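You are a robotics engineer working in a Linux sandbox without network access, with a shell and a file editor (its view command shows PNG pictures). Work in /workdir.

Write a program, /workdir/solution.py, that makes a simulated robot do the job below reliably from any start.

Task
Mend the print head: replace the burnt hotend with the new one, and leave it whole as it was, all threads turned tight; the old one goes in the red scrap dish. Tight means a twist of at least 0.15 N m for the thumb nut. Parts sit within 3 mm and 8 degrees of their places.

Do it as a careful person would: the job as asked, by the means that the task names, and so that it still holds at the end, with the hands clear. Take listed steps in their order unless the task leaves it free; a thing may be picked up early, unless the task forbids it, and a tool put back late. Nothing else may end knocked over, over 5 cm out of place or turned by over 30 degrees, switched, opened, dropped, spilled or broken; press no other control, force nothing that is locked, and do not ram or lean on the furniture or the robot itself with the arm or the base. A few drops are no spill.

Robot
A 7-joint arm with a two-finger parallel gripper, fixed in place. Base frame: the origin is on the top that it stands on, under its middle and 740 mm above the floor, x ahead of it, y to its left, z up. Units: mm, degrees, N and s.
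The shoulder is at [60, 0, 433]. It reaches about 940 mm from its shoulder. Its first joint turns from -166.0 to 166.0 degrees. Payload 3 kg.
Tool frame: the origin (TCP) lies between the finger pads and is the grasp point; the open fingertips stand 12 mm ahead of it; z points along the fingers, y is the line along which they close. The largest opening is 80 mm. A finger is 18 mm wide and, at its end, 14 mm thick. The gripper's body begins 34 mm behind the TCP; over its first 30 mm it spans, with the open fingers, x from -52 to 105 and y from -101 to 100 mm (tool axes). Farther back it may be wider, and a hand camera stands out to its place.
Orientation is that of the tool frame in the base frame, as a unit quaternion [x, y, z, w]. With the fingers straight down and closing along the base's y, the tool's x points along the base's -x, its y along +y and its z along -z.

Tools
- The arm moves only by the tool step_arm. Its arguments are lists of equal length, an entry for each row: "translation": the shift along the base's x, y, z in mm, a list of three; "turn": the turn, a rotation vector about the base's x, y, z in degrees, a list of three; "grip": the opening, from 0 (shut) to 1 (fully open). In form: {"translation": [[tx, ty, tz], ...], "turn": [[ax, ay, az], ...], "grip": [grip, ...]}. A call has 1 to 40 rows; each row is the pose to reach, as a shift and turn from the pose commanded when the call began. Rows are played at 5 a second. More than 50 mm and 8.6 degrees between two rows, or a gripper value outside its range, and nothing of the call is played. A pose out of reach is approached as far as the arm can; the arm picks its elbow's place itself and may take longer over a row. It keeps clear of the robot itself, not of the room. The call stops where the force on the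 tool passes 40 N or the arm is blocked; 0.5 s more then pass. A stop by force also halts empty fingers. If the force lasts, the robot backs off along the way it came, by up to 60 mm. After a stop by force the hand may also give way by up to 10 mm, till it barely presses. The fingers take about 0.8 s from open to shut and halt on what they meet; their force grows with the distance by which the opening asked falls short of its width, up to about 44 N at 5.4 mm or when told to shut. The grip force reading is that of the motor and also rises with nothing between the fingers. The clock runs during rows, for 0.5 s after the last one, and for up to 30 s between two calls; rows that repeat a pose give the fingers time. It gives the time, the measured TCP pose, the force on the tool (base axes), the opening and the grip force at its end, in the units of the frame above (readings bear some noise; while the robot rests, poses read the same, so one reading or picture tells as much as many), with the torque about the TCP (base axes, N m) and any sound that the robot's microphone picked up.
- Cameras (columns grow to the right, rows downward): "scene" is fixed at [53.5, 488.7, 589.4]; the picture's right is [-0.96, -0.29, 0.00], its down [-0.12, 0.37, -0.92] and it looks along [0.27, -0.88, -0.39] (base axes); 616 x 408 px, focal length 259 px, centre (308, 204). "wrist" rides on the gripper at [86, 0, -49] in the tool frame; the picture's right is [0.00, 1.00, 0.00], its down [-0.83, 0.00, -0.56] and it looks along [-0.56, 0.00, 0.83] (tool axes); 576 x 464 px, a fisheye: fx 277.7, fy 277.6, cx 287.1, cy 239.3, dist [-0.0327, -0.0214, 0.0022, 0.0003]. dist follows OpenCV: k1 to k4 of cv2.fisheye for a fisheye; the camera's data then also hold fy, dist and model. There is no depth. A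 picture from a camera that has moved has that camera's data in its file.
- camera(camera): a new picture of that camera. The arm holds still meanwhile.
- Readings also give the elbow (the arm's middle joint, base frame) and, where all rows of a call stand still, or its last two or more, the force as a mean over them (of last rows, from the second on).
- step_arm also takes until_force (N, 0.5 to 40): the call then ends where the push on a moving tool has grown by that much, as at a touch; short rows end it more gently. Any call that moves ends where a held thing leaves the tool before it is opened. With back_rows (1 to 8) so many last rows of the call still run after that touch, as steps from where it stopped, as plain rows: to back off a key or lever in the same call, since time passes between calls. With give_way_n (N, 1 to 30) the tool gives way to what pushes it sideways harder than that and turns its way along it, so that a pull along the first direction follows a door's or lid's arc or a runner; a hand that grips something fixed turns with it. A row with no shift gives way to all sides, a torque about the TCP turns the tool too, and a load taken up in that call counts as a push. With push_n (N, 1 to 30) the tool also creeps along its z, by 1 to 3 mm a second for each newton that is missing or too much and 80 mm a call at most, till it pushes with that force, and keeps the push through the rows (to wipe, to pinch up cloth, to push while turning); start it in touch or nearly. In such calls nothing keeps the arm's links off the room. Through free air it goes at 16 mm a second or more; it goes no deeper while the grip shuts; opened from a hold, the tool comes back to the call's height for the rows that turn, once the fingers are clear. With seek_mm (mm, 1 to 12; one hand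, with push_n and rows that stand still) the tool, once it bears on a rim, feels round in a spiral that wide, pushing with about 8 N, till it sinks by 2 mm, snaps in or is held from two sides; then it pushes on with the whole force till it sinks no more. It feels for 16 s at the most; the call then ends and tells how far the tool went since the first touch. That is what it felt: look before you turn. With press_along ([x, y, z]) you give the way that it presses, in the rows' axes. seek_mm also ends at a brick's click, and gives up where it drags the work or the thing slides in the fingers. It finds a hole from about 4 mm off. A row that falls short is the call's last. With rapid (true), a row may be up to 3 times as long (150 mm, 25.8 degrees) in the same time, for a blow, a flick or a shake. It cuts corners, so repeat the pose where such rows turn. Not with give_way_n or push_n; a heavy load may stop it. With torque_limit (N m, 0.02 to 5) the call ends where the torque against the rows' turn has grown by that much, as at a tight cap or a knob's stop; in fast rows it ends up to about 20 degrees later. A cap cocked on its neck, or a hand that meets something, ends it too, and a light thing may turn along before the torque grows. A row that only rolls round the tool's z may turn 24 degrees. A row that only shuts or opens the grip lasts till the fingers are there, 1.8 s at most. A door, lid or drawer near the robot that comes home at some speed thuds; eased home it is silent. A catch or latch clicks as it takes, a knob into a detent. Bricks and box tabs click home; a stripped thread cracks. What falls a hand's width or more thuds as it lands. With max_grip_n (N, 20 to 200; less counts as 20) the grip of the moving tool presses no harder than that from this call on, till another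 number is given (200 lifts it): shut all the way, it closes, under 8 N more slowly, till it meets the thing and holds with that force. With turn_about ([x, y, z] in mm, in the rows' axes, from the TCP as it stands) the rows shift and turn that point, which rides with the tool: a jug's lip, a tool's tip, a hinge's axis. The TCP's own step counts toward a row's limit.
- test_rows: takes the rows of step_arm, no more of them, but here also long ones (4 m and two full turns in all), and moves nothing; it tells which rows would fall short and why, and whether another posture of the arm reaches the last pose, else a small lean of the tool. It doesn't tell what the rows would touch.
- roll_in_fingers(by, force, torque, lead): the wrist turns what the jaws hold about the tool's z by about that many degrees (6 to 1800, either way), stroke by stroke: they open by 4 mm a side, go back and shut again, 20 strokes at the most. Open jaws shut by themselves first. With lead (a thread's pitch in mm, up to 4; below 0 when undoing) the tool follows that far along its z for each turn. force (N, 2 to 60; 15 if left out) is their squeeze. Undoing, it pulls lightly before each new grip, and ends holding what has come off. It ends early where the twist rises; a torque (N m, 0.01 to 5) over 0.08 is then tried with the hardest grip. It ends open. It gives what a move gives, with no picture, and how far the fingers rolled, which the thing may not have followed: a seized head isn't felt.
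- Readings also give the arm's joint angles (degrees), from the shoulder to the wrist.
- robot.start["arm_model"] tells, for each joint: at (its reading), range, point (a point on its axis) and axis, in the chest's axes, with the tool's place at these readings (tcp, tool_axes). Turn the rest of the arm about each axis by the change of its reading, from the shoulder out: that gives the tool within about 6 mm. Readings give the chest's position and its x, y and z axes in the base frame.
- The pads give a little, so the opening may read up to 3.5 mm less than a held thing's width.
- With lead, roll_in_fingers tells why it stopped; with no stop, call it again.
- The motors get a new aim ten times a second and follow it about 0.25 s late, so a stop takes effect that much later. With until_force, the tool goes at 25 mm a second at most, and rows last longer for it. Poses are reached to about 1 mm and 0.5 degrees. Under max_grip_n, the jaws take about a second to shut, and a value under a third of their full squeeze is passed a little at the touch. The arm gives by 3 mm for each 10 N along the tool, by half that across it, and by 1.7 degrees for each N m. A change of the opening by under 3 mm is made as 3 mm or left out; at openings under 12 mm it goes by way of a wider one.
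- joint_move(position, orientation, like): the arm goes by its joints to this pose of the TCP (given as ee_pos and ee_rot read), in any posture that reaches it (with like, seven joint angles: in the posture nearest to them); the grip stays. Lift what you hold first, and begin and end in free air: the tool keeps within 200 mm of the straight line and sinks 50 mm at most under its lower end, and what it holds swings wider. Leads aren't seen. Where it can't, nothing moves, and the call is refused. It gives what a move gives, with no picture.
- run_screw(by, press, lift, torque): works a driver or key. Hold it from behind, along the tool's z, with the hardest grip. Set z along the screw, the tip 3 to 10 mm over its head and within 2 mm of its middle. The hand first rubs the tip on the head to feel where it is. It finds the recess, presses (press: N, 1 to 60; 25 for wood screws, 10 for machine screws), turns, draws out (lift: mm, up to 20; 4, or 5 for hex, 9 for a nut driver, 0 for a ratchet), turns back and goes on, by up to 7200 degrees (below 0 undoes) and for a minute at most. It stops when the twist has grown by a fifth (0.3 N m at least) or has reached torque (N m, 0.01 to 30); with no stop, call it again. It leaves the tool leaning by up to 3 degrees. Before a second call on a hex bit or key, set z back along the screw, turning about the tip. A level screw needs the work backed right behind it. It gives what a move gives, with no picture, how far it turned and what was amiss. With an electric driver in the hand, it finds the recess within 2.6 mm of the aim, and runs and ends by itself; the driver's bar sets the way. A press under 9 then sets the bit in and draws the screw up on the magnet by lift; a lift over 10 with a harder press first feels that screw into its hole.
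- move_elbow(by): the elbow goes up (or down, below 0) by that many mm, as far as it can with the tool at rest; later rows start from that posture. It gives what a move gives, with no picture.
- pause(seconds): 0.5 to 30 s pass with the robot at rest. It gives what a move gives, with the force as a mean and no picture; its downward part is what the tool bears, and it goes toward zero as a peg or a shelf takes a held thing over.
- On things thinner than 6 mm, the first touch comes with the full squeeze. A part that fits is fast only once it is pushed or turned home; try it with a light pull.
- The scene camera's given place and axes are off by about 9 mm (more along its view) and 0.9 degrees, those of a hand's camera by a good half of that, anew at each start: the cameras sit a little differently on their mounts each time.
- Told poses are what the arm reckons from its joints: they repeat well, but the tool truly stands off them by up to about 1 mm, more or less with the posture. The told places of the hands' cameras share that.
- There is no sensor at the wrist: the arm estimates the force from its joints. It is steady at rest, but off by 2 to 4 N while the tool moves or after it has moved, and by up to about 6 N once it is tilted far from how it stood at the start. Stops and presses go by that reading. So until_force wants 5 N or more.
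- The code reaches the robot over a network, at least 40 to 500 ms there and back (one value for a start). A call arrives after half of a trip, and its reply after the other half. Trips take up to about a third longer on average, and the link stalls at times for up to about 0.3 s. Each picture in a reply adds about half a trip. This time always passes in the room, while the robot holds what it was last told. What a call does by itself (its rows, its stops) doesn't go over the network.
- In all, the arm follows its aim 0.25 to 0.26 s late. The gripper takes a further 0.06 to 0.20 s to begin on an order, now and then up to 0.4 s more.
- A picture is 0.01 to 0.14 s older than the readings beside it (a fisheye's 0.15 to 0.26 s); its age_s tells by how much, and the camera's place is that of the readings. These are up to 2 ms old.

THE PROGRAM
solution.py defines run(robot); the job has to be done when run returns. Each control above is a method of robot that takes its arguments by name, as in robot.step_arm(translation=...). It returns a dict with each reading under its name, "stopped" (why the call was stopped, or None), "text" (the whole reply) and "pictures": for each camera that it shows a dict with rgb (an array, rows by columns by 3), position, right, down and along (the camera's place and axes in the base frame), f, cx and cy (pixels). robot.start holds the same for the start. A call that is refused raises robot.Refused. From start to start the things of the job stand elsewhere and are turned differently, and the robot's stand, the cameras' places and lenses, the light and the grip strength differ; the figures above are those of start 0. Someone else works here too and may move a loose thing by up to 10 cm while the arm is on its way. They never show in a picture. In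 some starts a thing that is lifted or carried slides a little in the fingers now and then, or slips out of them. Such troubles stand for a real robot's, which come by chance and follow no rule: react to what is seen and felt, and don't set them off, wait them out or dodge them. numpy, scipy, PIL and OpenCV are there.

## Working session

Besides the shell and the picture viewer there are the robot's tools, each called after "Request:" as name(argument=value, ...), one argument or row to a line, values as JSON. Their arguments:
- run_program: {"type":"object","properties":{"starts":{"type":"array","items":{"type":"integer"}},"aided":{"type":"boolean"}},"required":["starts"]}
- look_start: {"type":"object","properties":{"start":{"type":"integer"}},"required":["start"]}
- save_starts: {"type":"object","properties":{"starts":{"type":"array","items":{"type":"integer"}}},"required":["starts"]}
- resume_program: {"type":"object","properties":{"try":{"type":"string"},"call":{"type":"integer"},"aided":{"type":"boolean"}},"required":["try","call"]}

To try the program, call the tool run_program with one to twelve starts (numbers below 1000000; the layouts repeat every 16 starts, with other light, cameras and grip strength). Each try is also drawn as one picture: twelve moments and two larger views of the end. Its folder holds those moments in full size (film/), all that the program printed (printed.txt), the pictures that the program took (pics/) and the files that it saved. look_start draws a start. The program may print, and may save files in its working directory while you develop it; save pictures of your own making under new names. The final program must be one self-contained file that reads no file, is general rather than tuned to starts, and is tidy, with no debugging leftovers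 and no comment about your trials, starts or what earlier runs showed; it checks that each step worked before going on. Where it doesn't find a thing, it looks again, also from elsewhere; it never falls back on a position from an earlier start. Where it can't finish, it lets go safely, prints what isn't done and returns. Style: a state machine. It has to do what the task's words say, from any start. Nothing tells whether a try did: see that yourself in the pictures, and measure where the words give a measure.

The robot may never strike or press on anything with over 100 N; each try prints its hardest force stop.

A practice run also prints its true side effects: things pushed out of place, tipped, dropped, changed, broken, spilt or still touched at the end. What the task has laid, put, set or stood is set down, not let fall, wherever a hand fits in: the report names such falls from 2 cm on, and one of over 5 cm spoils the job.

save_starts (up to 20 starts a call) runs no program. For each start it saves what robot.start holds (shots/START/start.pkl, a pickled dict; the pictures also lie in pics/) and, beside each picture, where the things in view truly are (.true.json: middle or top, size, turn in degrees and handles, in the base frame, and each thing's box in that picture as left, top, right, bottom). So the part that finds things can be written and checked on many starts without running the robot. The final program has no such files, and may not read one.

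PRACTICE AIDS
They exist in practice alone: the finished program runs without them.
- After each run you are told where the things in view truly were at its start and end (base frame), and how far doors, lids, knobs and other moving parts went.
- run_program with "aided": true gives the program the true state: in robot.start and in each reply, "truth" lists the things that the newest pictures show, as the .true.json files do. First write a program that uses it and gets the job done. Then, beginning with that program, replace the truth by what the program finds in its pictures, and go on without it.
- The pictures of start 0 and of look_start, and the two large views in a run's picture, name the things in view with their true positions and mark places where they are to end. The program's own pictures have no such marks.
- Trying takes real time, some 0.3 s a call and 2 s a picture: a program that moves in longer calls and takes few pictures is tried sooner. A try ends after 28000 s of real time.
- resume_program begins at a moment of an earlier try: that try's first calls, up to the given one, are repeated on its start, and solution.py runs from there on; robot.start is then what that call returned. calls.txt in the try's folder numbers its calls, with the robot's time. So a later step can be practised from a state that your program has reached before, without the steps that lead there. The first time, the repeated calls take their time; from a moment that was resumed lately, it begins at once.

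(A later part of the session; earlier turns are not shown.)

```bash
cd /workdir/dev; sed -n 1,400p p4_job.py
```

```text
# ---------------------------------------------------------------- planning grips

TILTS = range(-49, 50, 7)


def cheapest(options, extra_cost):
    """The best of some (cost, option) pairs, given a further cost that is slow to work out."""
    best, least = None, np.inf
    for cost, option in sorted(options, key=lambda pair: pair[0]):
        if cost >= least:
            break
        cost += extra_cost(option)
        if cost < least:
            best, least = option, cost
    return best


@dataclass
class Grip:
    """A pose of the tool on a thing, with the thing's width there and the opening beforehand."""

    tool: np.ndarray
    width: float
    opening: float


def grips_on(kind, frame):
    """The ways to take a thing as it lies, as (cost, grip) pairs.

    The usual grip is the cheapest; then come those from which it is most easily stood upright.
    """
    for twin in range(kind.symmetry):
        own = frame @ pose(yaw=360 * twin / kind.symmetry)
        tools = []
        if lean(own) < 25:
            tools.append((0.5 * (twin > 0 and kind.symmetry == 2), own @ kind.grip, kind.width))
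        for rank, (point, direction, width) in enumerate(kind.pinches):
            across = own[:3, :3] @ direction
            if abs(across[2]) > 0.45:
                continue
            ahead = (across[2] * across - Z_AXIS) / np.sqrt(1 - across[2] ** 2)
            for side, tilt, back in itertools.product((1, -1), TILTS, (2, 6)):
                tool = pose(*carry(own, point))
                tool[:3, :3] = np.column_stack([np.cross(side * across, ahead), side * across, ahead])
                tool = tool @ pose(turn=(0, tilt, 0)) @ pose(z=-back)
                askew = 180 - lean(inverse(tool) @ own)
                tools.append((3 + 0.2 * rank + 0.05 * back + askew / 20 + abs(tilt) / 100, tool, width))
        for cost, tool, width in tools:
            yield cost, Grip(tool, width, min(width + 16, Arm.SPAN))
            yield cost + 0.6, Grip(tool, width, width + 8)


def pushes_on(model, frame, way):
    """Poses of the shut fingers just behind a thing, to push it along a way: (cost, pose) pairs."""
    points, middle = carry(frame, model.points), carry(frame, model.middle)
    across = np.cross(Z_AXIS, way)
    for yaw, tilt, aside, height in itertools.product(
            range(0, 360, 45), (0, -20, 20, -40, 40), (0, -7, 7), (4, 10)):
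        tool = hand_down(*(middle + aside * across), bearing(way) + yaw) @ pose(turn=(0, tilt, 0))
        tool = raised(tool, points[:, 2].min() + height - carry(tool, finger_model(0).corners)[:, 2].min())
        tips = carry(tool, finger_model(0).points)
        tips = tips[tips[:, 2] < points[:, 2].max() + 3]
        yield ((yaw % 90 + abs(tilt)) / 50 + abs(aside) / 7 + height / 10,
               shifted(tool, ((points @ way).min() - (tips @ way).max() - 3) * way))


def spiral(pitch, count):
    """Level shifts on a triangular grid, the shortest first."""
    shifts = [pitch * np.array([a + b / 2, b * 0.866, 0])
              for a, b in itertools.product(range(-3, 4), repeat=2)]
    return sorted(shifts, key=lambda shift: (round(np.linalg.norm(shift), 2), bearing(shift)))[:count]


# ---------------------------------------------------------------- the job

class State(enum.Enum):
    """The job's states. Each is a method of Job that gives the next state."""

    FIND_HEAD = "find_head"
    MEASURE_HEAD = "measure_head"
    SURVEY = "survey"
    CHOOSE = "choose"
    LOCATE = "locate"
    TAKE_OFF = "take_off"
    PICK_UP = "pick_up"
    SHOVE = "shove"
    LIFT = "lift"
    PARK = "park"
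    DISCARD = "discard"
    INSERT = "insert"
    TIGHTEN = "tighten"
    VERIFY = "verify"
    INSPECT = "inspect"
    RECOVER = "recover"
    GIVE_UP = "give_up"
    END = None


class Place(enum.Enum):
    SEAT = "on its seat"
    TABLE = "on the table"
    ASKEW = "lying on something else"
    HAND = "in the hand"
    UNKNOWN = "not seen in its place"
    DISH = "in the scrap dish"


@dataclass(eq=False)
class Thing:
    """What is known of one thing at present."""

    name: str
    kind: Kind
    place: Place
    frame: np.ndarray = None        # its pose when last seen
    seat: np.ndarray = None         # its pose on the head, as seen from its grip

    @property
    def body(self):
        return self.kind.model, self.frame


class Job:
    """Strips the head down to the hotend, swaps that, and builds the head up again."""

    HEAD_TOP = 88.0
    CRUISE = 130.0          # at this height of the TCP a held part clears the head
    HIGH = 340.0            # at this height the hand clears all that is on the table
    HOVER = 50.0            # from this far back the hand looks at what it is about to take
    NUT_HEIGHT = 92.0       # the TCP turns the nut here, with the fingertips clear of the clamp
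    PITCH = 0.8             # of the nut's thread
    PATIENCE = 12           # how often the work on one part may go wrong

    def __init__(self, robot):
        self.arm = Arm(robot)
        self.old = Thing("burnt hotend", HOTEND_KIND, Place.SEAT)
        self.new = Thing("new hotend", HOTEND_KIND, Place.TABLE)
        self.clamp = Thing("clamp", CLAMP_KIND, Place.SEAT)
        self.nut = Thing("thumb nut", NUT_KIND, Place.SEAT)
        self.duct = Thing("fan duct", DUCT_KIND, Place.SEAT)
        self.dish = Thing("scrap dish", DISH_KIND, Place.TABLE)
        self.stack = [self.new, self.clamp, self.nut, self.duct]
        self.head = self.ground = None
        self.views = []
        self.part = None            # the part in work
        self.purpose = None         # the state in which it is to be put down
        self.hold = None            # its pose in the tool's axes, while it is held
        self.failed = None          # the state that went wrong last
        self.vain = []              # poses of the tool that have been tried on it in vain
        self.setbacks = collections.Counter()

    def run(self):
        state = State.FIND_HEAD
        while state is not State.END:
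            LOG.state(self, state)  # dev
            try:
                state = getattr(self, state.value)()
            except (Trouble, self.arm.robot.Refused) as trouble:
                print(f"{self.part.name if self.part else 'print head'}, {state.value}: {trouble}")
                self.failed = state
                self.setbacks[self.part] += 1
                state = State.RECOVER if self.setbacks[self.part] < self.PATIENCE else State.GIVE_UP
                state = LOG.trouble(self, state)  # dev

    # -------- getting about

    def bodies(self, without=None):
        """The (model, pose) pairs of all that is known."""
        if self.hold is not None:
            self.part.frame = self.arm.tool @ self.hold
        things = [thing for thing in (self.old, self.dish, *self.stack) if thing is not without
                  and thing.frame is not None and thing.place is not Place.UNKNOWN]
        return [(CARRIAGE, self.head), (UNDERSIDE, self.head)] + [thing.body for thing in things]

    def over_head(self, x, y, z, yaw):
        return self.head @ hand_down(x, y, z, yaw)

    def clearance(self, tool, opening, bodies):
        """The least room round the hand, less what its bulkier parts should keep to spare."""
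        gaps = []
        for model, spare in ((finger_model(round(opening)), 0), (PALM, 3)):
            points = carry(tool, model.points)
            gaps += [points[:, 2].min() - spare if spare or points[:, 2].min() < 2 else np.inf,
                     self.ground.gap(points) - spare - 5]
            gaps += [gap_of_bodies((model, tool), body) - spare for body in bodies]
        return min(gaps)

    def crowding(self, tools, opening, bodies):
        """A cost for the hand's nearness to other things in some poses; inf where it would touch."""
        cost = 0.0
        for tool in tools:
            gap = self.clearance(tool, opening, bodies)
            if gap < 1:
                return np.inf
            cost = max(cost, 0.3 * (6 - gap))
        return cost

    def effort(self, tool):
        """A cost for going to a pose and being there."""
        arm = self.arm
        tries = sum(distance < 10 and angle < 25
                    for distance, angle in (gap_between(tool, vain) for vain in self.vain))
        return arm.strain(tool) + abs(arm.roll_for(tool) - arm.roll_for(arm.tool)) / 300 + 4 * tries

    def go(self, goal):
        """Go up, across and down to a pose; where room is short, turn in front of the head."""
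        arm = self.arm
        start, end = lifted_to(arm.aim, self.CRUISE), lifted_to(goal, self.CRUISE)
        stops = []
        if max(gap_between(start, end)) > 8:
            dip = max(tool[2, 3] - carry(tool, PALM.corners)[:, 2].min()
                      for tool in [start] + arm.path(start, end, unwind=True))
            stops = [lifted_to(tool, self.HEAD_TOP + 15 + dip) for tool in (start, end)]
        if stops and self.ground:
            gaps = [self.ground.gap(carry(tool, PALM.corners))
                    for tool in stops[:1] + arm.path(*stops, unwind=True)]
            if min(gaps) < min(15, gaps[0] - 2, gaps[-1] - 2):
                front = carry(self.head, (0, -60, max(tool[2, 3] for tool in stops)))
                stops[1:1] = [shifted(tool, front - tool[:3, 3]) for tool in stops]
        for stop in stops + [goal]:
            if max(gap_between(arm.aim, stop)) < 0.5:
                continue
            if stop[2, 3] < self.CRUISE - 15:
                arm.travel(stop, until_force=15)
            else:
                arm.travel(stop)

    def look_from(self, tool):
        self.go(tool)
        return self.arm.look()

    def viewpoints(self, point, height, without):
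        """Poses from which the hand can look at a point, the best first, from various sides."""
        bodies = self.bodies(without)
        targets = point + np.column_stack([25 * ring(8), np.zeros(8)])
        options = []
        for yaw, ahead in itertools.product(range(0, 360, 30), (20, 70)):
            tool = shifted(pose(yaw=yaw) @ hand_down(ahead, 0, height, 0), (*point[:2], 0))
            hidden = behind(targets, carry(tool, self.arm.lens), bodies).mean()
            if self.ground.gap(carry(tool, PALM.corners)) > 15:
                options.append((self.effort(tool) + 4 * hidden + ahead / 300, tool))
        while options and min(cost for cost, _ in options) < np.inf:
            best = min(options, key=lambda option: option[0])[1]
            yield best
            options = [option for option in options if gap_between(option[1], best)[1] > 70]

    # -------- finding things

    def sight(self, thing, views):
        """Look for a thing in one or two views, and note its pose if it is plainly there."""
        kind, others = thing.kind, self.bodies(thing)
        lying, askew = spot_lying(views, kind, others), None
        if thing.place is Place.TABLE and thing.frame is not None:
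            stayed = best_fit(views, kind, [kind.settled(thing.frame)], LEVEL, others)
            near = lying and max(kind.misfit(lying.frame, stayed.frame)) < 8
            lying = likelier(stayed, lying, 0 if near else 0.12)
        if len(views) > 1 and thing is not self.dish:
            askew = spot_askew(views, kind, others)
        elif thing.place is Place.ASKEW:
            askew = fit_near(views, kind, thing.frame, others, LOOSE)
        sighting = likelier(lying, askew)
        LOG.sighting(thing, lying, askew, sighting)  # dev
        if not (sighting and sighting.sure):
            return False
        thing.place = Place.TABLE if sighting is lying else Place.ASKEW
        thing.frame = (sighting.frame if thing.frame is None
                       else kind.twin_nearest(sighting.frame, thing.frame))
        return True

    def search(self, thing):
        """Find a thing: near its last place, and failing that all round the head."""
        looks = []
        if thing.frame is not None:
            middle = carry(thing.frame, thing.kind.model.middle)
            looks += [(middle, 170 if thing is self.dish else self.CRUISE), (middle, 240)]
        looks += [(carry(self.head, (x, y, 10)), 240) for x, y in (
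            (0, 90), (-200, 40), (200, 40), (0, -170), (-220, -170), (220, -170))]
        for point, height in looks:
            views = []
            for tool in itertools.islice(self.viewpoints(point, height, thing), 3 if height < 240 else 2):
                views = views[-1:] + [self.look_from(tool)]
                if (len(views) > 1 or thing.place is not Place.UNKNOWN) and self.sight(thing, views):
                    if self.hold is None:
                        self.ground.add(views[-1], self.bodies())
                    return views[-1]
        raise Trouble(f"the {thing.name} is not to be seen")

    def hold_is_steady(self, view):
        """Note how the part sits in the fingers by now; tells whether that is plainly as before."""
        kind, expected = self.part.kind, view.tool @ self.hold
        sighting = fit_near([view], kind, expected, self.bodies(self.part), SLID)
        LOG.held(self, view, sighting)  # dev
        if sighting.sure:
            self.hold = inverse(view.tool) @ sighting.frame
        return sighting.sure and max(kind.misfit(sighting.frame, expected)) < 4

    # -------- states: taking stock

    def find_head(self):
        """Look over the table from high up, sweeping outward from where the hand is."""
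        arm = self.arm
        arm.move(lifted_to(arm.aim, self.HIGH))
        arm.open()
        first = np.clip(arm.bearing_of(arm.tool), -60, 60)
        for turn in (0, 55, -55, 110, -110):
            if abs(first + turn) > 130:
                continue
            view = self.look_from(
                pose(*arm.shoulder[:2], 0, first + turn) @ hand_down(370, 0, self.HIGH, 0))
            self.head = spot_head(view)
            if self.head is not None:
                return State.MEASURE_HEAD
        raise Trouble("it is not to be seen" if view.brightness > 10 else "the pictures are black")

    def measure_head(self):
        """Fit the head, and the camera's seat on the hand, to pictures from five sides."""
        views = [self.look_from(self.over_head(0, -70, 260, 90))]
        self.head = spot_head(views[0])
        if self.head is None:
            raise Trouble("it is not where it seemed to be")
        for place in ((0, -10, 180, 90), (15, -5, 118, 20), (0, 10, 118, 90), (-15, -5, 118, 160)):
            views.append(self.look_from(self.over_head(*place)))
        self.head, self.arm.mount, supports = calibrate(views, self.head)
        LOG.head(self, supports)  # dev
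        if np.mean(supports) < 0.35:
            raise Trouble("its pictures do not agree with each other")
        for thing in (self.old, self.clamp, self.nut, self.duct):
            thing.frame = self.head @ thing.kind.seat
        self.views, self.ground = views, Ground(self.head[:3, 3])
        return State.SURVEY

    def survey(self):
        """Map the table, and make sure that the dish and the new hotend are there."""
        missing = [thing for thing in (self.dish, self.new)
                   if not any(self.sight(thing, [view]) for view in self.views)]
        for view in self.views:
            self.ground.add(view, self.bodies())
        for thing in missing:
            self.search(thing)
        return State.CHOOSE

    def choose(self):
        """Pick the next part to move: first what is in the way, then the lowest one missing."""
        for self.part in (self.old, *self.stack):
            if self.part.place is Place.UNKNOWN:
                return State.LOCATE
        missing = [part for part in self.stack if part.place is not Place.SEAT]
        if not missing and self.old.place is Place.DISH:
            self.part = None
            return State.INSPECT
        covering = self.stack[self.stack.index(missing[0]) + 1:] if missing else []
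        in_the_way = [part for part in covering if part.place is not Place.TABLE]
        in_the_way.sort(key=lambda part: part.place is Place.ASKEW)
        if in_the_way:
            self.part, self.purpose = in_the_way[-1], State.PARK
        elif self.old.place is not Place.DISH:
            self.part, self.purpose = self.old, State.DISCARD
        else:
            self.part, self.purpose = missing[0], State.INSERT
        offset = inverse(self.head @ self.part.kind.seat) @ self.part.frame
        on_stud = self.part is self.nut and np.hypot(*offset[:2, 3]) < 3 and offset[2, 3] < 8
        return State.TAKE_OFF if self.part.place is Place.SEAT or on_stud else State.PICK_UP

    def locate(self):
        """Find out where a part has got to."""
        self.arm.open()
        if self.part is self.old and shows_scrap(self.search(self.dish), self.dish.frame):
            self.old.place = Place.DISH
        else:
            self.search(self.part)
        return State.CHOOSE

    # -------- states: taking a part

    def reach_for(self, grip):
        """From the hovering pose, feel the open fingers down to a grip."""
        self.arm.open(grip.opening)
        if self.arm.touches(grip.tool, 9, step=5):
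            raise Trouble("the fingers have met something on their way")

    def take_off(self):
        """Take hold of a part on its seat, and note just how it sits."""
        arm, part, kind = self.arm, self.part, self.part.kind
        part.frame = self.head @ kind.seat
        tool = part.frame @ kind.grip
        if part is self.nut:
            tool = lifted_to(tool, self.NUT_HEIGHT)
        self.go(raised(tool, 30))
        self.reach_for(Grip(tool, kind.width, kind.width + 16))
        if part.seat is None and part is not self.old:
            sighting = best_fit([arm.look()], kind, [part.frame], FIRM, self.bodies(part), tool[:3, :3])
            LOG.seat(self, sighting)  # dev
            part.seat = sighting.frame if sighting.sure else part.frame
        if part is self.nut:
            self.unscrew()
        self.hold = inverse(tool) @ part.frame
        arm.shut(kind.width)
        LOG.gripped(self)  # dev
```

```bash
cd /workdir/dev; sed -n 401,800p p4_job.py
```

```text
        return State.LIFT

    def roll_nut(self, turns, height, torque):
        """Turn the nut clockwise, or back, in strokes about the middle of the wrist's range."""
        arm = self.arm
        tool = hand_down(*self.nut.seat[:2, 3], height, 0)
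        arm.travel(arm.with_roll(tool, -90 * np.sign(turns)))
        return arm.roll(360 * turns, self.PITCH * np.sign(turns), torque)

    def unscrew(self):
        for done in range(0, 12, 2):
            if "come off" in self.roll_nut(-2, self.NUT_HEIGHT + min(done, 4) * self.PITCH, 0.6):
                return
        raise Trouble("it does not come off its thread")

    def plan_grip(self):
        """The best grip on the loose part that the hand has room for, or None."""
        part, bodies = self.part, self.bodies(self.part)
        return cheapest(
            [(cost + self.effort(grip.tool), grip) for cost, grip in grips_on(part.kind, part.frame)],
            lambda grip: self.crowding([grip.tool @ pose(z=-back) for back in (0, 20, self.HOVER)],
                                       grip.opening, bodies))

    def pick_up(self):
        """Find a loose part, look at it from close by until it stays put, and grip it."""
        arm, part = self.arm, self.part
        arm.open()
        self.search(part)
        settled = False
        for _ in range(5):
            before, grip = part.frame, self.plan_grip()
            if grip is None:
                return State.SHOVE
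            self.go(grip.tool @ pose(z=-self.HOVER))
            if settled:
                break
            if self.sight(part, [arm.look()]):
                settled = max(part.kind.misfit(before, part.frame)) < 8
            else:
                self.vain.append(grip.tool)
                self.search(part)
        else:
            raise Trouble("it looks different each time")
        self.vain.append(grip.tool)
        self.reach_for(grip)
        self.hold = inverse(arm.tool) @ part.frame
        arm.shut(grip.width)
        self.vain = []
        LOG.gripped(self)  # dev
        return State.LIFT

    def plan_shove(self):
        """The first and the last pose of the tool in the best stroke, or None."""
        model, frame, bodies = *self.part.body, self.bodies(self.part)

        def room(shift):
            moved = shifted(frame, shift + (0, 0, 3))
            return min(self.ground.gap(carry(moved, model.corners)),
                       *[gap_of_bodies((model, moved), body, 45) for body in bodies])

        options, at_first = [], room(np.zeros(3))
        for heading, way in zip(range(0, 360, 15), np.pad(ring(24), ((0, 0), (0, 1)))):
            way = self.head[:3, :3] @ way
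            rooms = itertools.takewhile(lambda gap: gap > min(at_first, 1) - 3,
                                        (room(length * way) for length in range(10, 121, 10)))
            merits = [(gap - at_first) / 5 - i / 5 for i, gap in enumerate(rooms)]
            if merits and max(merits) > 0.5:
                shift = 10 * (np.argmax(merits) + 1) * way
                options += [(cost - max(merits) + self.effort(start), (start, shifted(start, shift + 5 * way)))
                            for cost, start in pushes_on(model, frame, way)]
        return cheapest(options, lambda stroke: self.crowding(
            [stroke[0], stroke[0] @ pose(z=-25), stroke[0] @ pose(z=-self.HOVER)]
            + self.arm.path(*stroke, step=20)[::-1], 0, bodies))

    def shove(self):
        """Push a part that is hemmed in out into the open, with the shut fingertips."""
        arm, part = self.arm, self.part
        stroke = self.plan_shove()
        if stroke is None:
            part.place = Place.UNKNOWN
            raise Trouble("the fingers have no room to get at it")
        start, end = stroke
        LOG.note("shove", LOG.rel(self.head, part.frame), LOG.rel(self.head, start), (end - start)[:3, 3] @ self.head[:3, :3])  # dev
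        self.vain.append(start)
        self.go(start @ pose(z=-self.HOVER))
        self.reach_for(Grip(start, 0, 0))
        arm.touches(end, 10, step=5)
        part.frame, part.place = shifted(part.frame, (arm.tool - start)[:3, 3]), Place.UNKNOWN
        raise Trouble("it was hemmed in, and has been pushed")

    def lift(self):
        """Draw the part back, slowly till it is free, and take it up."""
        arm = self.arm
        self.part.place = Place.HAND
        arm.move(arm.aim @ pose(z=-20), step=4)
        arm.move(lifted_to(arm.aim, self.CRUISE), step=25)
        return self.purpose

    # -------- states: putting a part down

    def plan_set_down(self, spots, level, bodies, cost_of):
        """The best pose of the tool for standing the part on one of some (cost, place) spots."""
        kind, opening = self.part.kind, min(self.arm.width + 12, Arm.SPAN)
        options = []
        for tilt, yaw in itertools.product(TILTS, range(0, 360, 15)):
            tool = hand_down(0, 0, 0, bearing(self.head[:3, 0]) + yaw) @ pose(turn=(0, tilt, 0))
            middle = carry(tool @ self.hold, kind.model.middle)
            bottom = carry(tool @ self.hold, kind.model.corners)[:, 2].min()
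            tool = shifted(tool, (-middle[0], -middle[1], level - bottom))
            if carry(tool, PALM.corners)[:, 2].min() > level + 4:
                options += [(cost + self.effort(at) + cost_of(at @ self.hold), at)
                            for cost, at in ((cost, shifted(tool, (*xy, 0))) for cost, xy in spots)]

        def crowding(tool):
            body = kind.model, raised(tool @ self.hold, 4)
            if min(gap_of_bodies(body, other) for other in bodies) < 3:
                return np.inf
            return self.crowding([tool, raised(tool, 30)], opening, bodies)

        tool = cheapest(options, crowding)
        if tool is None:
            raise Trouble("there is no room to put it down")
        return tool

    def set_down(self, tool, leeway):
        """Lower the part till it stands, at most that much higher than planned, and let go."""
        arm = self.arm
        self.go(raised(tool, 30))
        if not arm.touches(raised(tool, -10), 6, step=2) or arm.tool[2, 3] > tool[2, 3] + leeway:
            raise Trouble("it has not come down where it should")
        LOG.down(self, tool)  # dev
        self.let_go()

    def let_go(self):
        arm = self.arm
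        self.part.frame, self.part.place, self.hold = arm.tool @ self.hold, Place.UNKNOWN, None
        arm.open(arm.width + 12)
        arm.move(arm.aim @ pose(z=-30), step=10)

    def abandon(self):
        """Lower the part onto whatever is below it, and let go there."""
        self.arm.touches(raised(self.arm.aim, -self.arm.aim[2, 3]), 6, step=4)
        self.let_go()

    def park(self):
        """Stand the part on bare table in front of the head, as upright as the hold allows."""
        arm, kind = self.arm, self.part.kind
        bodies = self.bodies(self.part)
        places = [carry(self.head, (x, y, 0)) for x in range(-200, 201, 40) for y in range(-240, -110, 40)]
        places = [place for place in places if self.ground.room(place) > 50 and all(
            model.distance(carry(inverse(frame), [place + (0, 0, 10)]))[0] > 55 for model, frame in bodies)]
        places.sort(key=lambda place: np.linalg.norm(place - self.head[:3, 3]))

        def cost_of(frame):
            upright = pose(*frame[:3, 3], bearing(frame[:3, 0]))
            return lean(frame) / 8 + min(arm.strain(upright @ kind.grip), 2) + 0.3 * (
                gap_between(upright, self.head)[1] / 90 if not kind.round else 0)

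        while places:
            tool = self.plan_set_down([(i / 10, place[:2]) for i, place in enumerate(places[:6])],
                                      0, bodies, cost_of)
            place = carry(tool @ self.hold, kind.model.middle) * (1, 1, 0)
            view = self.look_from(lifted_to(tool, self.CRUISE))
            hold = self.hold
            self.hold_is_steady(view)
            if not is_bare(view, place, [(kind.model, view.tool @ self.hold)]):
                places = [other for other in places if np.linalg.norm(other - place) > 50]
            elif max(kind.misfit(self.hold, hold)) < 6:
                self.set_down(tool, 30)
                self.part.place = Place.TABLE
                return State.CHOOSE
        raise Trouble("there is no bare place for it")

    def discard(self):
        """Lay the burnt hotend in the dish, once that is seen from right above."""
        self.search(self.dish)
        for _ in range(6):
            before = self.dish.frame
            spots = [(np.hypot(x, y) / 40, carry(before, (x, y, 0))[:2])
                     for x in (-36, -18, 0, 18, 36) for y in (-22, -11, 0, 11, 22)]
            tool = self.plan_set_down(spots, DISH_FLOOR, self.bodies(self.old),
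                                      lambda frame: abs(frame[2, 1]) * 5)
            view = self.look_from(lifted_to(tool, self.CRUISE))
            hold = self.hold
            self.hold_is_steady(view)
            if not self.sight(self.dish, [view]):
                self.search(self.dish)
            elif max(*gap_between(before, self.dish.frame), *gap_between(hold, self.hold)) < 6:
                self.set_down(tool, 14)
                return State.LOCATE
        raise Trouble("the dish looks different each time")

    # -------- states: building up

    def insert(self):
        """Bring the part to its seat. If it sits badly in the fingers, take it anew first."""
        arm, part, kind = self.arm, self.part, self.part.kind
        seat = self.head @ kind.seat if part.seat is None else part.seat
        usual = inverse(kind.grip)
        self.hold = kind.twin_nearest(self.hold, usual)
        if kind.misfit(self.hold, usual)[1] < 12:
            steady = self.hold_is_steady(self.look_from(raised(seat @ kind.grip, 40)))
            distance, angle = kind.misfit(self.hold, usual)
            if steady and distance < 4 and angle < 6:
                return self.seat_part(seat @ inverse(self.hold))
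        raise Trouble("it has to be taken anew")

    def seat_part(self, goal):
        part = self.part
        {self.new: self.seat_hotend, self.clamp: self.seat_clamp,
         self.nut: self.start_nut, self.duct: self.seat_duct}[part](goal)
        LOG.seated(self, goal)  # dev
        if part is self.nut:
            return State.TIGHTEN
        self.let_go()
        return State.VERIFY

    def height_over(self, goal):
        return self.arm.tool[2, 3] - goal[2, 3]

    def lower_past(self, rim, depth, goals):
        """Try the goals in turn till the part sinks past a rim that high over its seat."""
        arm = self.arm
        for goal in goals:
            arm.settle(raised(goal, rim + 2.5))
            arm.touches(raised(arm.aim, -depth - 4), 7, step=1)
            LOG.tried(self, goal)  # dev
            if self.height_over(goal) < rim - depth / 2:
                return shifted(goal, (arm.tool - goal)[:3, 3] * (1, 1, 0))
        raise Trouble("it does not go in")

    def seat_hotend(self, goal):
        """Feel for the rib with the hotend's neck, centre the neck on it and lower it."""
        arm, along = self.arm, self.head[:3, 1]
        for shift in (0, 2, -2, 4, -4):
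            start = shifted(goal, shift * along)
            arm.settle(raised(start, 8))
            arm.move(raised(arm.aim, -4.8), step=1, until_force=15)
            LOG.tried(self, start)  # dev
            if self.height_over(goal) > 4.8:
                continue
            middle, walls = arm.aim, []
            for side in (1, -1, 1):
                arm.move(shifted(middle, 2.5 * side * along), step=0.7)
                walls.append((arm.tool - start)[:3, 3] @ along)
            LOG.walls(self, start, walls)  # dev
            arm.move(shifted(middle, np.mean(walls[1:]) * along), step=1)
            if walls[2] - walls[1] < 2.2:
                arm.touches(raised(arm.aim, -5), 12, step=1)
                if self.height_over(goal) < 1.5:
                    return
        raise Trouble("its neck does not find the rib")

    def seat_clamp(self, goal):
        """Thread the clamp on the stud, then swing it about that till the pin goes in."""
        goal = self.lower_past(15.3, 3, [shifted(goal, shift) for shift in spiral(1.1, 13)])
        stud = carry(self.head, NUT_KIND.seat[:3, 3])
        goal = self.lower_past(6.6, 3, [nudged(goal, np.array([0, 0, 0, 0, 0, turn]), stud)
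                                        for turn in (0, -2, 2, -4, 4)])
        self.arm.touches(raised(goal, -4), 10, step=1)
        if self.height_over(goal) > 1.5:
            raise Trouble("it does not go all the way down")

    def start_nut(self, goal):
        """Press the nut on the stud and turn it a little, till the thread holds a light pull."""
        arm = self.arm
        for shift in spiral(1.2, 7):
            arm.settle(raised(shifted(goal, shift), 10))
            arm.touches(raised(arm.aim, -9), 7, step=1)
            LOG.tried(self, goal)  # dev
            arm.move(raised(arm.tool, -1.5))
            arm.move(nudged(arm.aim, np.array([0, 0, -0.3, 0, 0, -120]), (arm.aim @ self.hold)[:3, 3]))
            if arm.resists_pull(3.5):
                arm.move(arm.tool)
                return
            arm.move(raised(arm.aim, 5))
        raise Trouble("its thread does not take")

    def seat_duct(self, goal):
        """Lower the duct between its guides and press it till it snaps home."""
        arm = self.arm
        goal = self.lower_past(3.8, 2.4, [shifted(goal, shift) for shift in spiral(0.9, 13)])
        rest = arm.tool
        for depth in (8, 11, 14):
            press = raised(rest, -depth)
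            arm.play(arm.path(arm.aim, press, 1.5) + [press])
            LOG.note("press", self.height_over(rest), self.height_over(goal), arm.force)  # dev
            if arm.resists_pull(2.5):
                arm.play(arm.path(arm.aim, press, 1.5) + [press])
                LOG.note("press", self.height_over(rest), self.height_over(goal), arm.force)  # dev
                arm.move(raised(arm.tool, -0.5), step=2)
                return
        raise Trouble("it does not snap home")

    def tighten(self):
        """Run the nut down till the twist rises, and try that a second time."""
        self.nut.frame, self.nut.place, self.hold = self.nut.seat, Place.UNKNOWN, None
        self.arm.open(self.arm.width + 12)
        tight = 0
        for _ in range(12):
            ended = self.roll_nut(1, self.NUT_HEIGHT + 0.5, 0.3)
            tight = tight + 1 if "rose to the torque" in ended else 0
            if tight == 2:
                return State.VERIFY
        raise Trouble("it does not get tight")

    # -------- states: checking

    def head_views(self):
        self.go(lifted_to(self.arm.aim, self.CRUISE))
        self.arm.open()
        return [self.look_from(self.over_head(*place)) for place in ((0, 10, 118, 90), (15, 0, 118, 10))]

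    def check_seat(self, part, views):
        """Measure a part on the head, and note whether it sits right."""
        seat = self.head @ part.kind.seat
        sighting = fit_near(views, part.kind, seat, self.bodies(part), LOOSE)
        distance, angle = part.kind.misfit(sighting.frame, seat)
        LOG.checked(self, part, sighting)  # dev
        if not (sighting.sure and distance < 2.2 and angle < 5):
            part.place = Place.UNKNOWN
            raise Trouble(f"the {part.name} does not sit right")
        part.place, part.frame = Place.SEAT, part.kind.twin_nearest(sighting.frame, seat)

    def verify(self):
        self.check_seat(self.part, self.head_views())
        return State.CHOOSE

    def inspect(self):
        """See once more that all is in its place, and take the hand away."""
        if not shows_scrap(self.search(self.dish), self.dish.frame):
            self.old.place = Place.UNKNOWN
            raise Trouble("the burnt hotend is not in the dish")
        views = self.head_views()
        for part in (self.clamp, self.nut, self.duct):
            self.check_seat(part, views)
        self.go(self.over_head(0, -90, 240, 90))
        print("Done: the head is whole with the new hotend, and the burnt one is in the dish.")
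        return State.END

    # -------- states: when something has gone wrong

    def recover(self):
        """Get clear. A part that is still held is put down; one that is not is looked for."""
        arm = self.arm
        if self.ground is None:
            return State.FIND_HEAD
        if arm.held_width and self.failed not in (State.LIFT, State.RECOVER):
            self.lift()
            return State.DISCARD if self.part is self.old else State.PARK
        if arm.held_width:
            self.abandon()
        elif self.hold is not None:
            part, height = self.part, min(arm.tool[2, 3], 40)
            self.let_go()
            part.frame = raised(part.frame, height - part.frame[2, 3])
            LOG.dropped(self)  # dev
        else:
            arm.move(arm.aim @ pose(z=-30), step=10)
        return State.CHOOSE

    def give_up(self):
        """Put down what is held, take the hand away, and say what is left undone."""
        arm = self.arm
        for step in (self.lift, self.park, self.abandon):
            with contextlib.suppress(Trouble, arm.robot.Refused):
                if arm.held_width:
                    step()
        with contextlib.suppress(Trouble, arm.robot.Refused):
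            if not arm.held_width:
                arm.open(arm.width + 12)
            arm.move(lifted_to(arm.aim, 240))
        for thing in (self.old, *self.stack):
            if thing.place is not (Place.DISH if thing is self.old else Place.SEAT):
                print(f"Not done: the {thing.name} is {thing.place.value}.")
        return State.END


def run(robot):
    Job(robot).run()
```

```bash
cd /workdir/dev; cat log.py h1.py tl.py s.sh ex.py build.py ed.py; ls /workdir /workdir/runs | tail -40
```

```text
class Log:
    def __init__(s):
        import pickle, time
        s.pk = pickle; s.events = []; s.saves = {}; s.n = 0; s.job = None; s.calls = 0; s.truth = None; s.clock = 0; s.file = None
        np.set_printoptions(precision=2, suppress=True, linewidth=200)
    def out(s, *a):
        if s.file is None: s.file = open("log.txt", "w")
        print(*a, file=s.file, flush=True)
    def rel(s, f, t):
        d = inverse(f) @ t; return np.round(np.r_[d[:3, 3], turn_between(np.eye(4), d)], 2)
    def note(s, *a): s.out("   ", *[round(x, 2) if isinstance(x, float) else x for x in a])
    def call(s, arm, r):
        s.calls += 1; s.clock = r.get("clock")
        snd = [l for l in r["text"].split("\n") if l.startswith("sound") or "rolled" in l]
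        h = s.job.head if s.job and s.job.head is not None else np.eye(4)
        s.out("        .", s.calls - 1, s.clock, carry(inverse(h), arm.tool[:3, 3]).round(1), "yaw", round(tilt_and_yaw(inverse(h) @ arm.tool)[1]), "J3", arm.joints[2], "J7", arm.joints[6], "F", arm.force, "w", arm.width, arm.stopped[:90], *snd)
        if any(l.startswith("sound") for l in snd): s.note("SOUND", *snd)
    def picture(s, arm, p):
        s.calls += 1; s.n += 1
        d = {k: v for k, v in p.items() if k != "rgb"}
        s.events.append(dict(lens=d, tool=arm.tool, width=arm.width, mount=arm.mount, call=s.calls - 1, head=s.job.head, hold=s.job.hold, part=s.job.part and s.job.part.name, state=s.st,
                             things={t.name: (t.frame, t.place.name, t.seat) for t in (s.job.old, s.job.dish, *s.job.stack)}))
        s.pk.dump(s.events, open("events.pkl", "wb")); s.out("      pic", s.n - 1, "call", s.calls - 1)
    def state(s, job, st):
        s.job = job; s.st = st.value; s.out(st.value, job.part.name if job.part else "", "call", s.calls - 1, "t", s.clock)
        if st.value == "choose":
            s.saves[s.calls - 1] = dict(head=job.head, mount=job.arm.mount, votes=job.ground.votes.astype(np.int16), things={t.name: (t.frame, t.place.name, t.seat) for t in (job.old, job.dish, *job.stack)})
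            s.pk.dump(s.saves, open("saves.pkl", "wb"))
    def trouble(s, job, st):
        import traceback
        s.out("TROUBLE", traceback.format_exc().strip().split("\n")[-1]); return st
    def sighting(s, t, l, a, g):
        d = lambda g: (s.rel(s.job.head, g.frame), g.support, g.agreement, "" if g.sure else "UNSURE") if g else ("NONE",)
        s.note("sight", t.name, *d(g), *(("askew won; lying", *d(l)) if g is a and a else ("| askew", *d(a)) if a else ()))
    def held(s, job, v, g): s.note("held", job.part.name, s.rel(v.tool @ job.hold, g.frame), "vs usual", s.rel(v.tool @ inverse(job.part.kind.grip), g.frame), g.support, g.agreement, "" if g.sure else "UNSURE")
    def head(s, job, sup): s.note("head", s.rel(np.eye(4), job.head), "mount", s.rel(np.eye(4), job.arm.mount), np.array(sup))
    def seat(s, job, g): s.note("seat", job.part.name, s.rel(job.part.frame, g.frame), g.support, g.agreement, "" if g.sure else "UNSURE")
    def gripped(s, job): s.note("gripped", job.part.name, s.rel(job.part.frame, job.arm.tool @ job.hold), job.arm.width, job.arm.force)
    def down(s, job, t): s.note("down", s.rel(job.head, job.arm.tool @ job.hold))
    def dropped(s, job):
        s.note("dropped at", s.rel(job.head, job.part.frame))
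    def where(s, job): return s.rel(job.head @ job.part.kind.seat, job.arm.tool @ job.hold)
    def seated(s, job, goal): s.note("seated", job.part.name, s.where(job), "from goal", s.rel(goal @ job.hold, job.arm.tool @ job.hold), job.arm.force)
    def tried(s, job, goal): s.note("tried", s.rel(job.head @ job.part.kind.seat, goal @ job.hold)[[0, 1, 2, 5]], "->", s.where(job)[[0, 1, 2, 5]], job.arm.force)
    def walls(s, job, start, w): s.note("walls", np.array(w), s.where(job))
    def checked(s, job, p, g): s.note("checked", p.name, s.rel(job.head @ p.kind.seat, g.frame), g.support, g.agreement, "" if g.sure else "UNSURE")


LOG = Log()


class Test(Job):
    """Practice only: lets parts go in mid-carry, to try the recovery."""
    DROPS = {"burnt hotend": 1, "new hotend": 2, "clamp": 2, "thumb nut": 2, "fan duct": 2}

    def __init__(s, robot):
        super().__init__(robot); s.left = dict(s.DROPS); s.rng = np.random.default_rng(int(abs(robot.start["pictures"]["wrist"]["rgb"].astype(int).sum())) + SEED)

    def drop(s):
        arm, rng = s.arm, s.rng
        s.left[s.part.name] -= 1; s.setbacks[s.part] = 0
        seat = lifted_to(s.head @ s.part.kind.seat @ s.part.kind.grip, s.CRUISE)
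        far = shifted(seat, s.head[:3, :3] @ ((130, -20, 0) if s.part is s.old else (rng.uniform(-120, 120), -130, 0)))
        far = far @ pose(turn=(0, rng.uniform(-25, 25), rng.uniform(-20, 20)))
        a, b = (seat, far) if rng.random() < .6 or s.part is s.old else (far, seat)
        s.go(a); rows = arm.path(arm.aim, b, 20); k = rng.integers(len(rows)); rows += [b] * 2; st = arm.aim; w = arm.width
        LOG.out("DROP", s.part.name, "at", carry(inverse(s.head), rows[k][:3, 3]).round(), "out" if a is seat else "in")
        arm.aim = b; arm.held_width = None
        arm._read(arm.robot.step_arm(translation=[(r[:3, 3] - st[:3, 3]).tolist() for r in rows], turn=[turn_between(st, r).tolist() for r in rows],
                                     grip=[0 if i < k else min(1, (w + 14) / 80) for i in range(len(rows))]))
        arm.play([b] * 5)
        raise Trouble("it has slipped out of the fingers (test)")

    def seat_part(s, goal):
        if s.left[s.part.name] > 0: s.drop()
        return super().seat_part(goal)

    def discard(s):
        if s.left[s.part.name] > 0: s.drop()
        return super().discard()


SEED = 0
def run(robot):
    Test(robot).run()
import sys,glob,pickle,re,time
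sys.path.insert(0,'/workdir/dev')
exec(''.join(open(f'/workdir/dev/{f}').read() for f in sorted(glob.glob('p[1234]_*.py',root_dir='/workdir/dev'))))
exec(open('/workdir/dev/log.py').read()); LOG.out=lambda *a:None
from vw import load,save,grid
np.set_printoptions(precision=2,suppress=True,linewidth=200)
def mk(p,mount=np.eye(4),w=None):
    t=np.eye(4); t[:3,:3]=Rotation.from_quat(p['ee_rot']).as_matrix(); t[:3,3]=p['ee_pos']
    return View(p,t,w or p.get('width') or 80,mount)
def sdir(s): return f'/workdir/runs/{"009" if s<8 else "010"}_start{s}'
def true(p,n):
    for k in p['truth']:
        if k['name']==n: return k
def rel(f,t):
    d=inverse(f)@t; return np.round(np.r_[d[:3,3],turn_between(np.eye(4),d)],2)
def overlay(v,bodies,c=None,half=90,s=4,extra=()):
    c=v.project(carry(bodies[0][1],bodies[0][0].middle) if c is None else c)
    M=np.array([[s,0,(half-c[0])*s],[0,s,(half-c[1])*s]]); im=cv2.warpAffine(v.lens['rgb'],M,(2*half*s,2*half*s),flags=cv2.INTER_CUBIC)
    im=(255*(im/255.)**.7).astype(np.uint8)
    P=match_edges(v,list(bodies),list(extra),2)[0]
    for a,b in (v.project(P)-c+half)*s: cv2.circle(im,(int(round(a)),int(round(b))),1,(0,255,0),-1)
    return im
import os
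KINDS={'burnt hotend':HOTEND_KIND,'new hotend':HOTEND_KIND,'clamp':CLAMP_KIND,'thumb nut':NUT_KIND,'fan duct':DUCT_KIND,'scrap dish':DISH_KIND}
class Run:
    def __init__(s,name):
        s.d=glob.glob(f'/workdir/runs/{name}*')[0] if not os.path.isdir(f'/workdir/runs/{name}') else f'/workdir/runs/{name}'; s.ev=load(s.d+'/events.pkl')
        s.files=sorted(glob.glob(s.d+'/pics/*_wrist.png'),key=lambda f:int(os.path.basename(f).split('_')[0]))[-len(s.ev):]
    def view(s,i):
        e=s.ev[i]; return View(dict(e['lens'],rgb=cv2.imread(s.files[i])[...,::-1].copy()),e['tool'],e['width'],e['mount'])
    def bodies(s,i,without=None):
        e=s.ev[i]; return [(CARRIAGE,e['head']),(UNDERSIDE,e['head'])]+[(KINDS[n].model,t[0]) for n,t in e['things'].items() if n!=without and t[0] is not None]
    def list(s):
        for i,e in enumerate(s.ev): print(i,e['call'],os.path.basename(s.files[i]),e['state'],e['part'],e['width'])
class Fake:
    start=load(glob.glob('/workdir/shots/*/start.pkl')[0])
    class Refused(Exception): pass
def job_at(r,i):
    LOG.call=lambda *a:None
    j=Job(Fake); e=r.ev[i]; j.head=e['head']; j.arm.tool=j.arm.aim=e['tool']; j.arm.width=e['width']; j.hold=e['hold']; j.arm.mount=e['mount']
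    for t in (j.old,j.dish,*j.stack):
        t.frame,p,t.seat=e['things'][t.name]; t.place=Place[p]
        if t.name==e['part']: j.part=t
    j.ground=Ground(j.head[:3,3])
    for k,q in enumerate(r.ev[:i+1]):
        if q['state']=='measure_head':
            v=r.view(k); v.frame=v.told@e['mount']; j.ground.add(v,r.bodies(min(m for m,z in enumerate(r.ev) if z['state']=='take_off')))
    LOG.job=j
    return j
def crop(v,P,half=50,s=4,g=.8):
    c=v.project(P); M=np.array([[s,0,(half-c[0])*s],[0,s,(half-c[1])*s]]); im=cv2.warpAffine(v.lens['rgb'],M,(2*half*s,2*half*s),flags=cv2.INTER_CUBIC)
    return (255*(im/255.)**g).astype(np.uint8)
def maskim(v):
    im=(v.lens['rgb']*0.25).astype(np.uint8)
    for k,c in dict(table=(110,90,60),black=(0,0,90),red=(255,0,0),orange=(255,150,0),yellow=(255,255,0),blue=(0,160,255)).items(): im[v.colours[k]]=c
    return im
def cropim(im,c,half=50,s=4):
    M=np.array([[s,0,(half-c[0])*s],[0,s,(half-c[1])*s]],float); return cv2.warpAffine(im,M,(int(2*half*s),int(2*half*s)),flags=cv2.INTER_NEAREST)
#!/bin/bash
for d in /workdir/runs/$1*; do echo "== $d"; grep -v '^      pic' $d/log.txt | grep -v '^        \.' | grep -v '^choose\|^lift\|^    firm' | sed 's/  */ /g; s/<run_path>.//' | cut -c1-${2:-200}; done
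import sys,glob
src=''.join(open(f).read() for f in sorted(glob.glob('/workdir/dev/p[1-9]_*.py')))+open('/workdir/dev/log.py').read()+open(sys.argv[1]).read()
compile(src,'solution.py','exec'); open('/workdir/solution.py','w').write(src)
import sys,glob,re
src=''.join(open(f).read() for f in sorted(glob.glob('/workdir/dev/p[1-9]_*.py')))
if 'final' in sys.argv: src=''.join(l for l in src.splitlines(True) if not l.rstrip().endswith('# dev'))
else: src+=open('/workdir/dev/log.py').read()
compile(src,'solution.py','exec'); open('/workdir/solution.py','w').write(src); print(len(src.splitlines()),'lines')
class Ed:
    def __init__(s,f): s.f='/workdir/dev/'+f; s.s=open(s.f).read()
    def rep(s,a,b):
        assert s.s.count(a)==1,(s.s.count(a),a); s.s=s.s.replace(a,b); s.save()
    def span(s,a,b,new):
        i=s.s.index(a); assert s.s.count(a)==1,a; j=s.s.index(b,i+1); s.s=s.s[:i]+new+s.s[j:]; s.save()
    def save(s): open(s.f,'w').write(s.s)
010_start9
011_start14
012_start14
013_start14
014_start14
015_start14
016_start14
017_start14
018_start14
019_start14
020_start0
021_start0
022_start14
023_start14
024_start14
025_start14
026_start0
026_start1
026_start2
026_start4
027_start1
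027_start10
027_start3
027_start4
027_start5
027_start6
027_start8
027_start9
028_start10
028_start11
028_start12
028_start13
028_start15
028_start16
028_start4
028_start6
029_start10
029_start13
029_start4
029_start6
```

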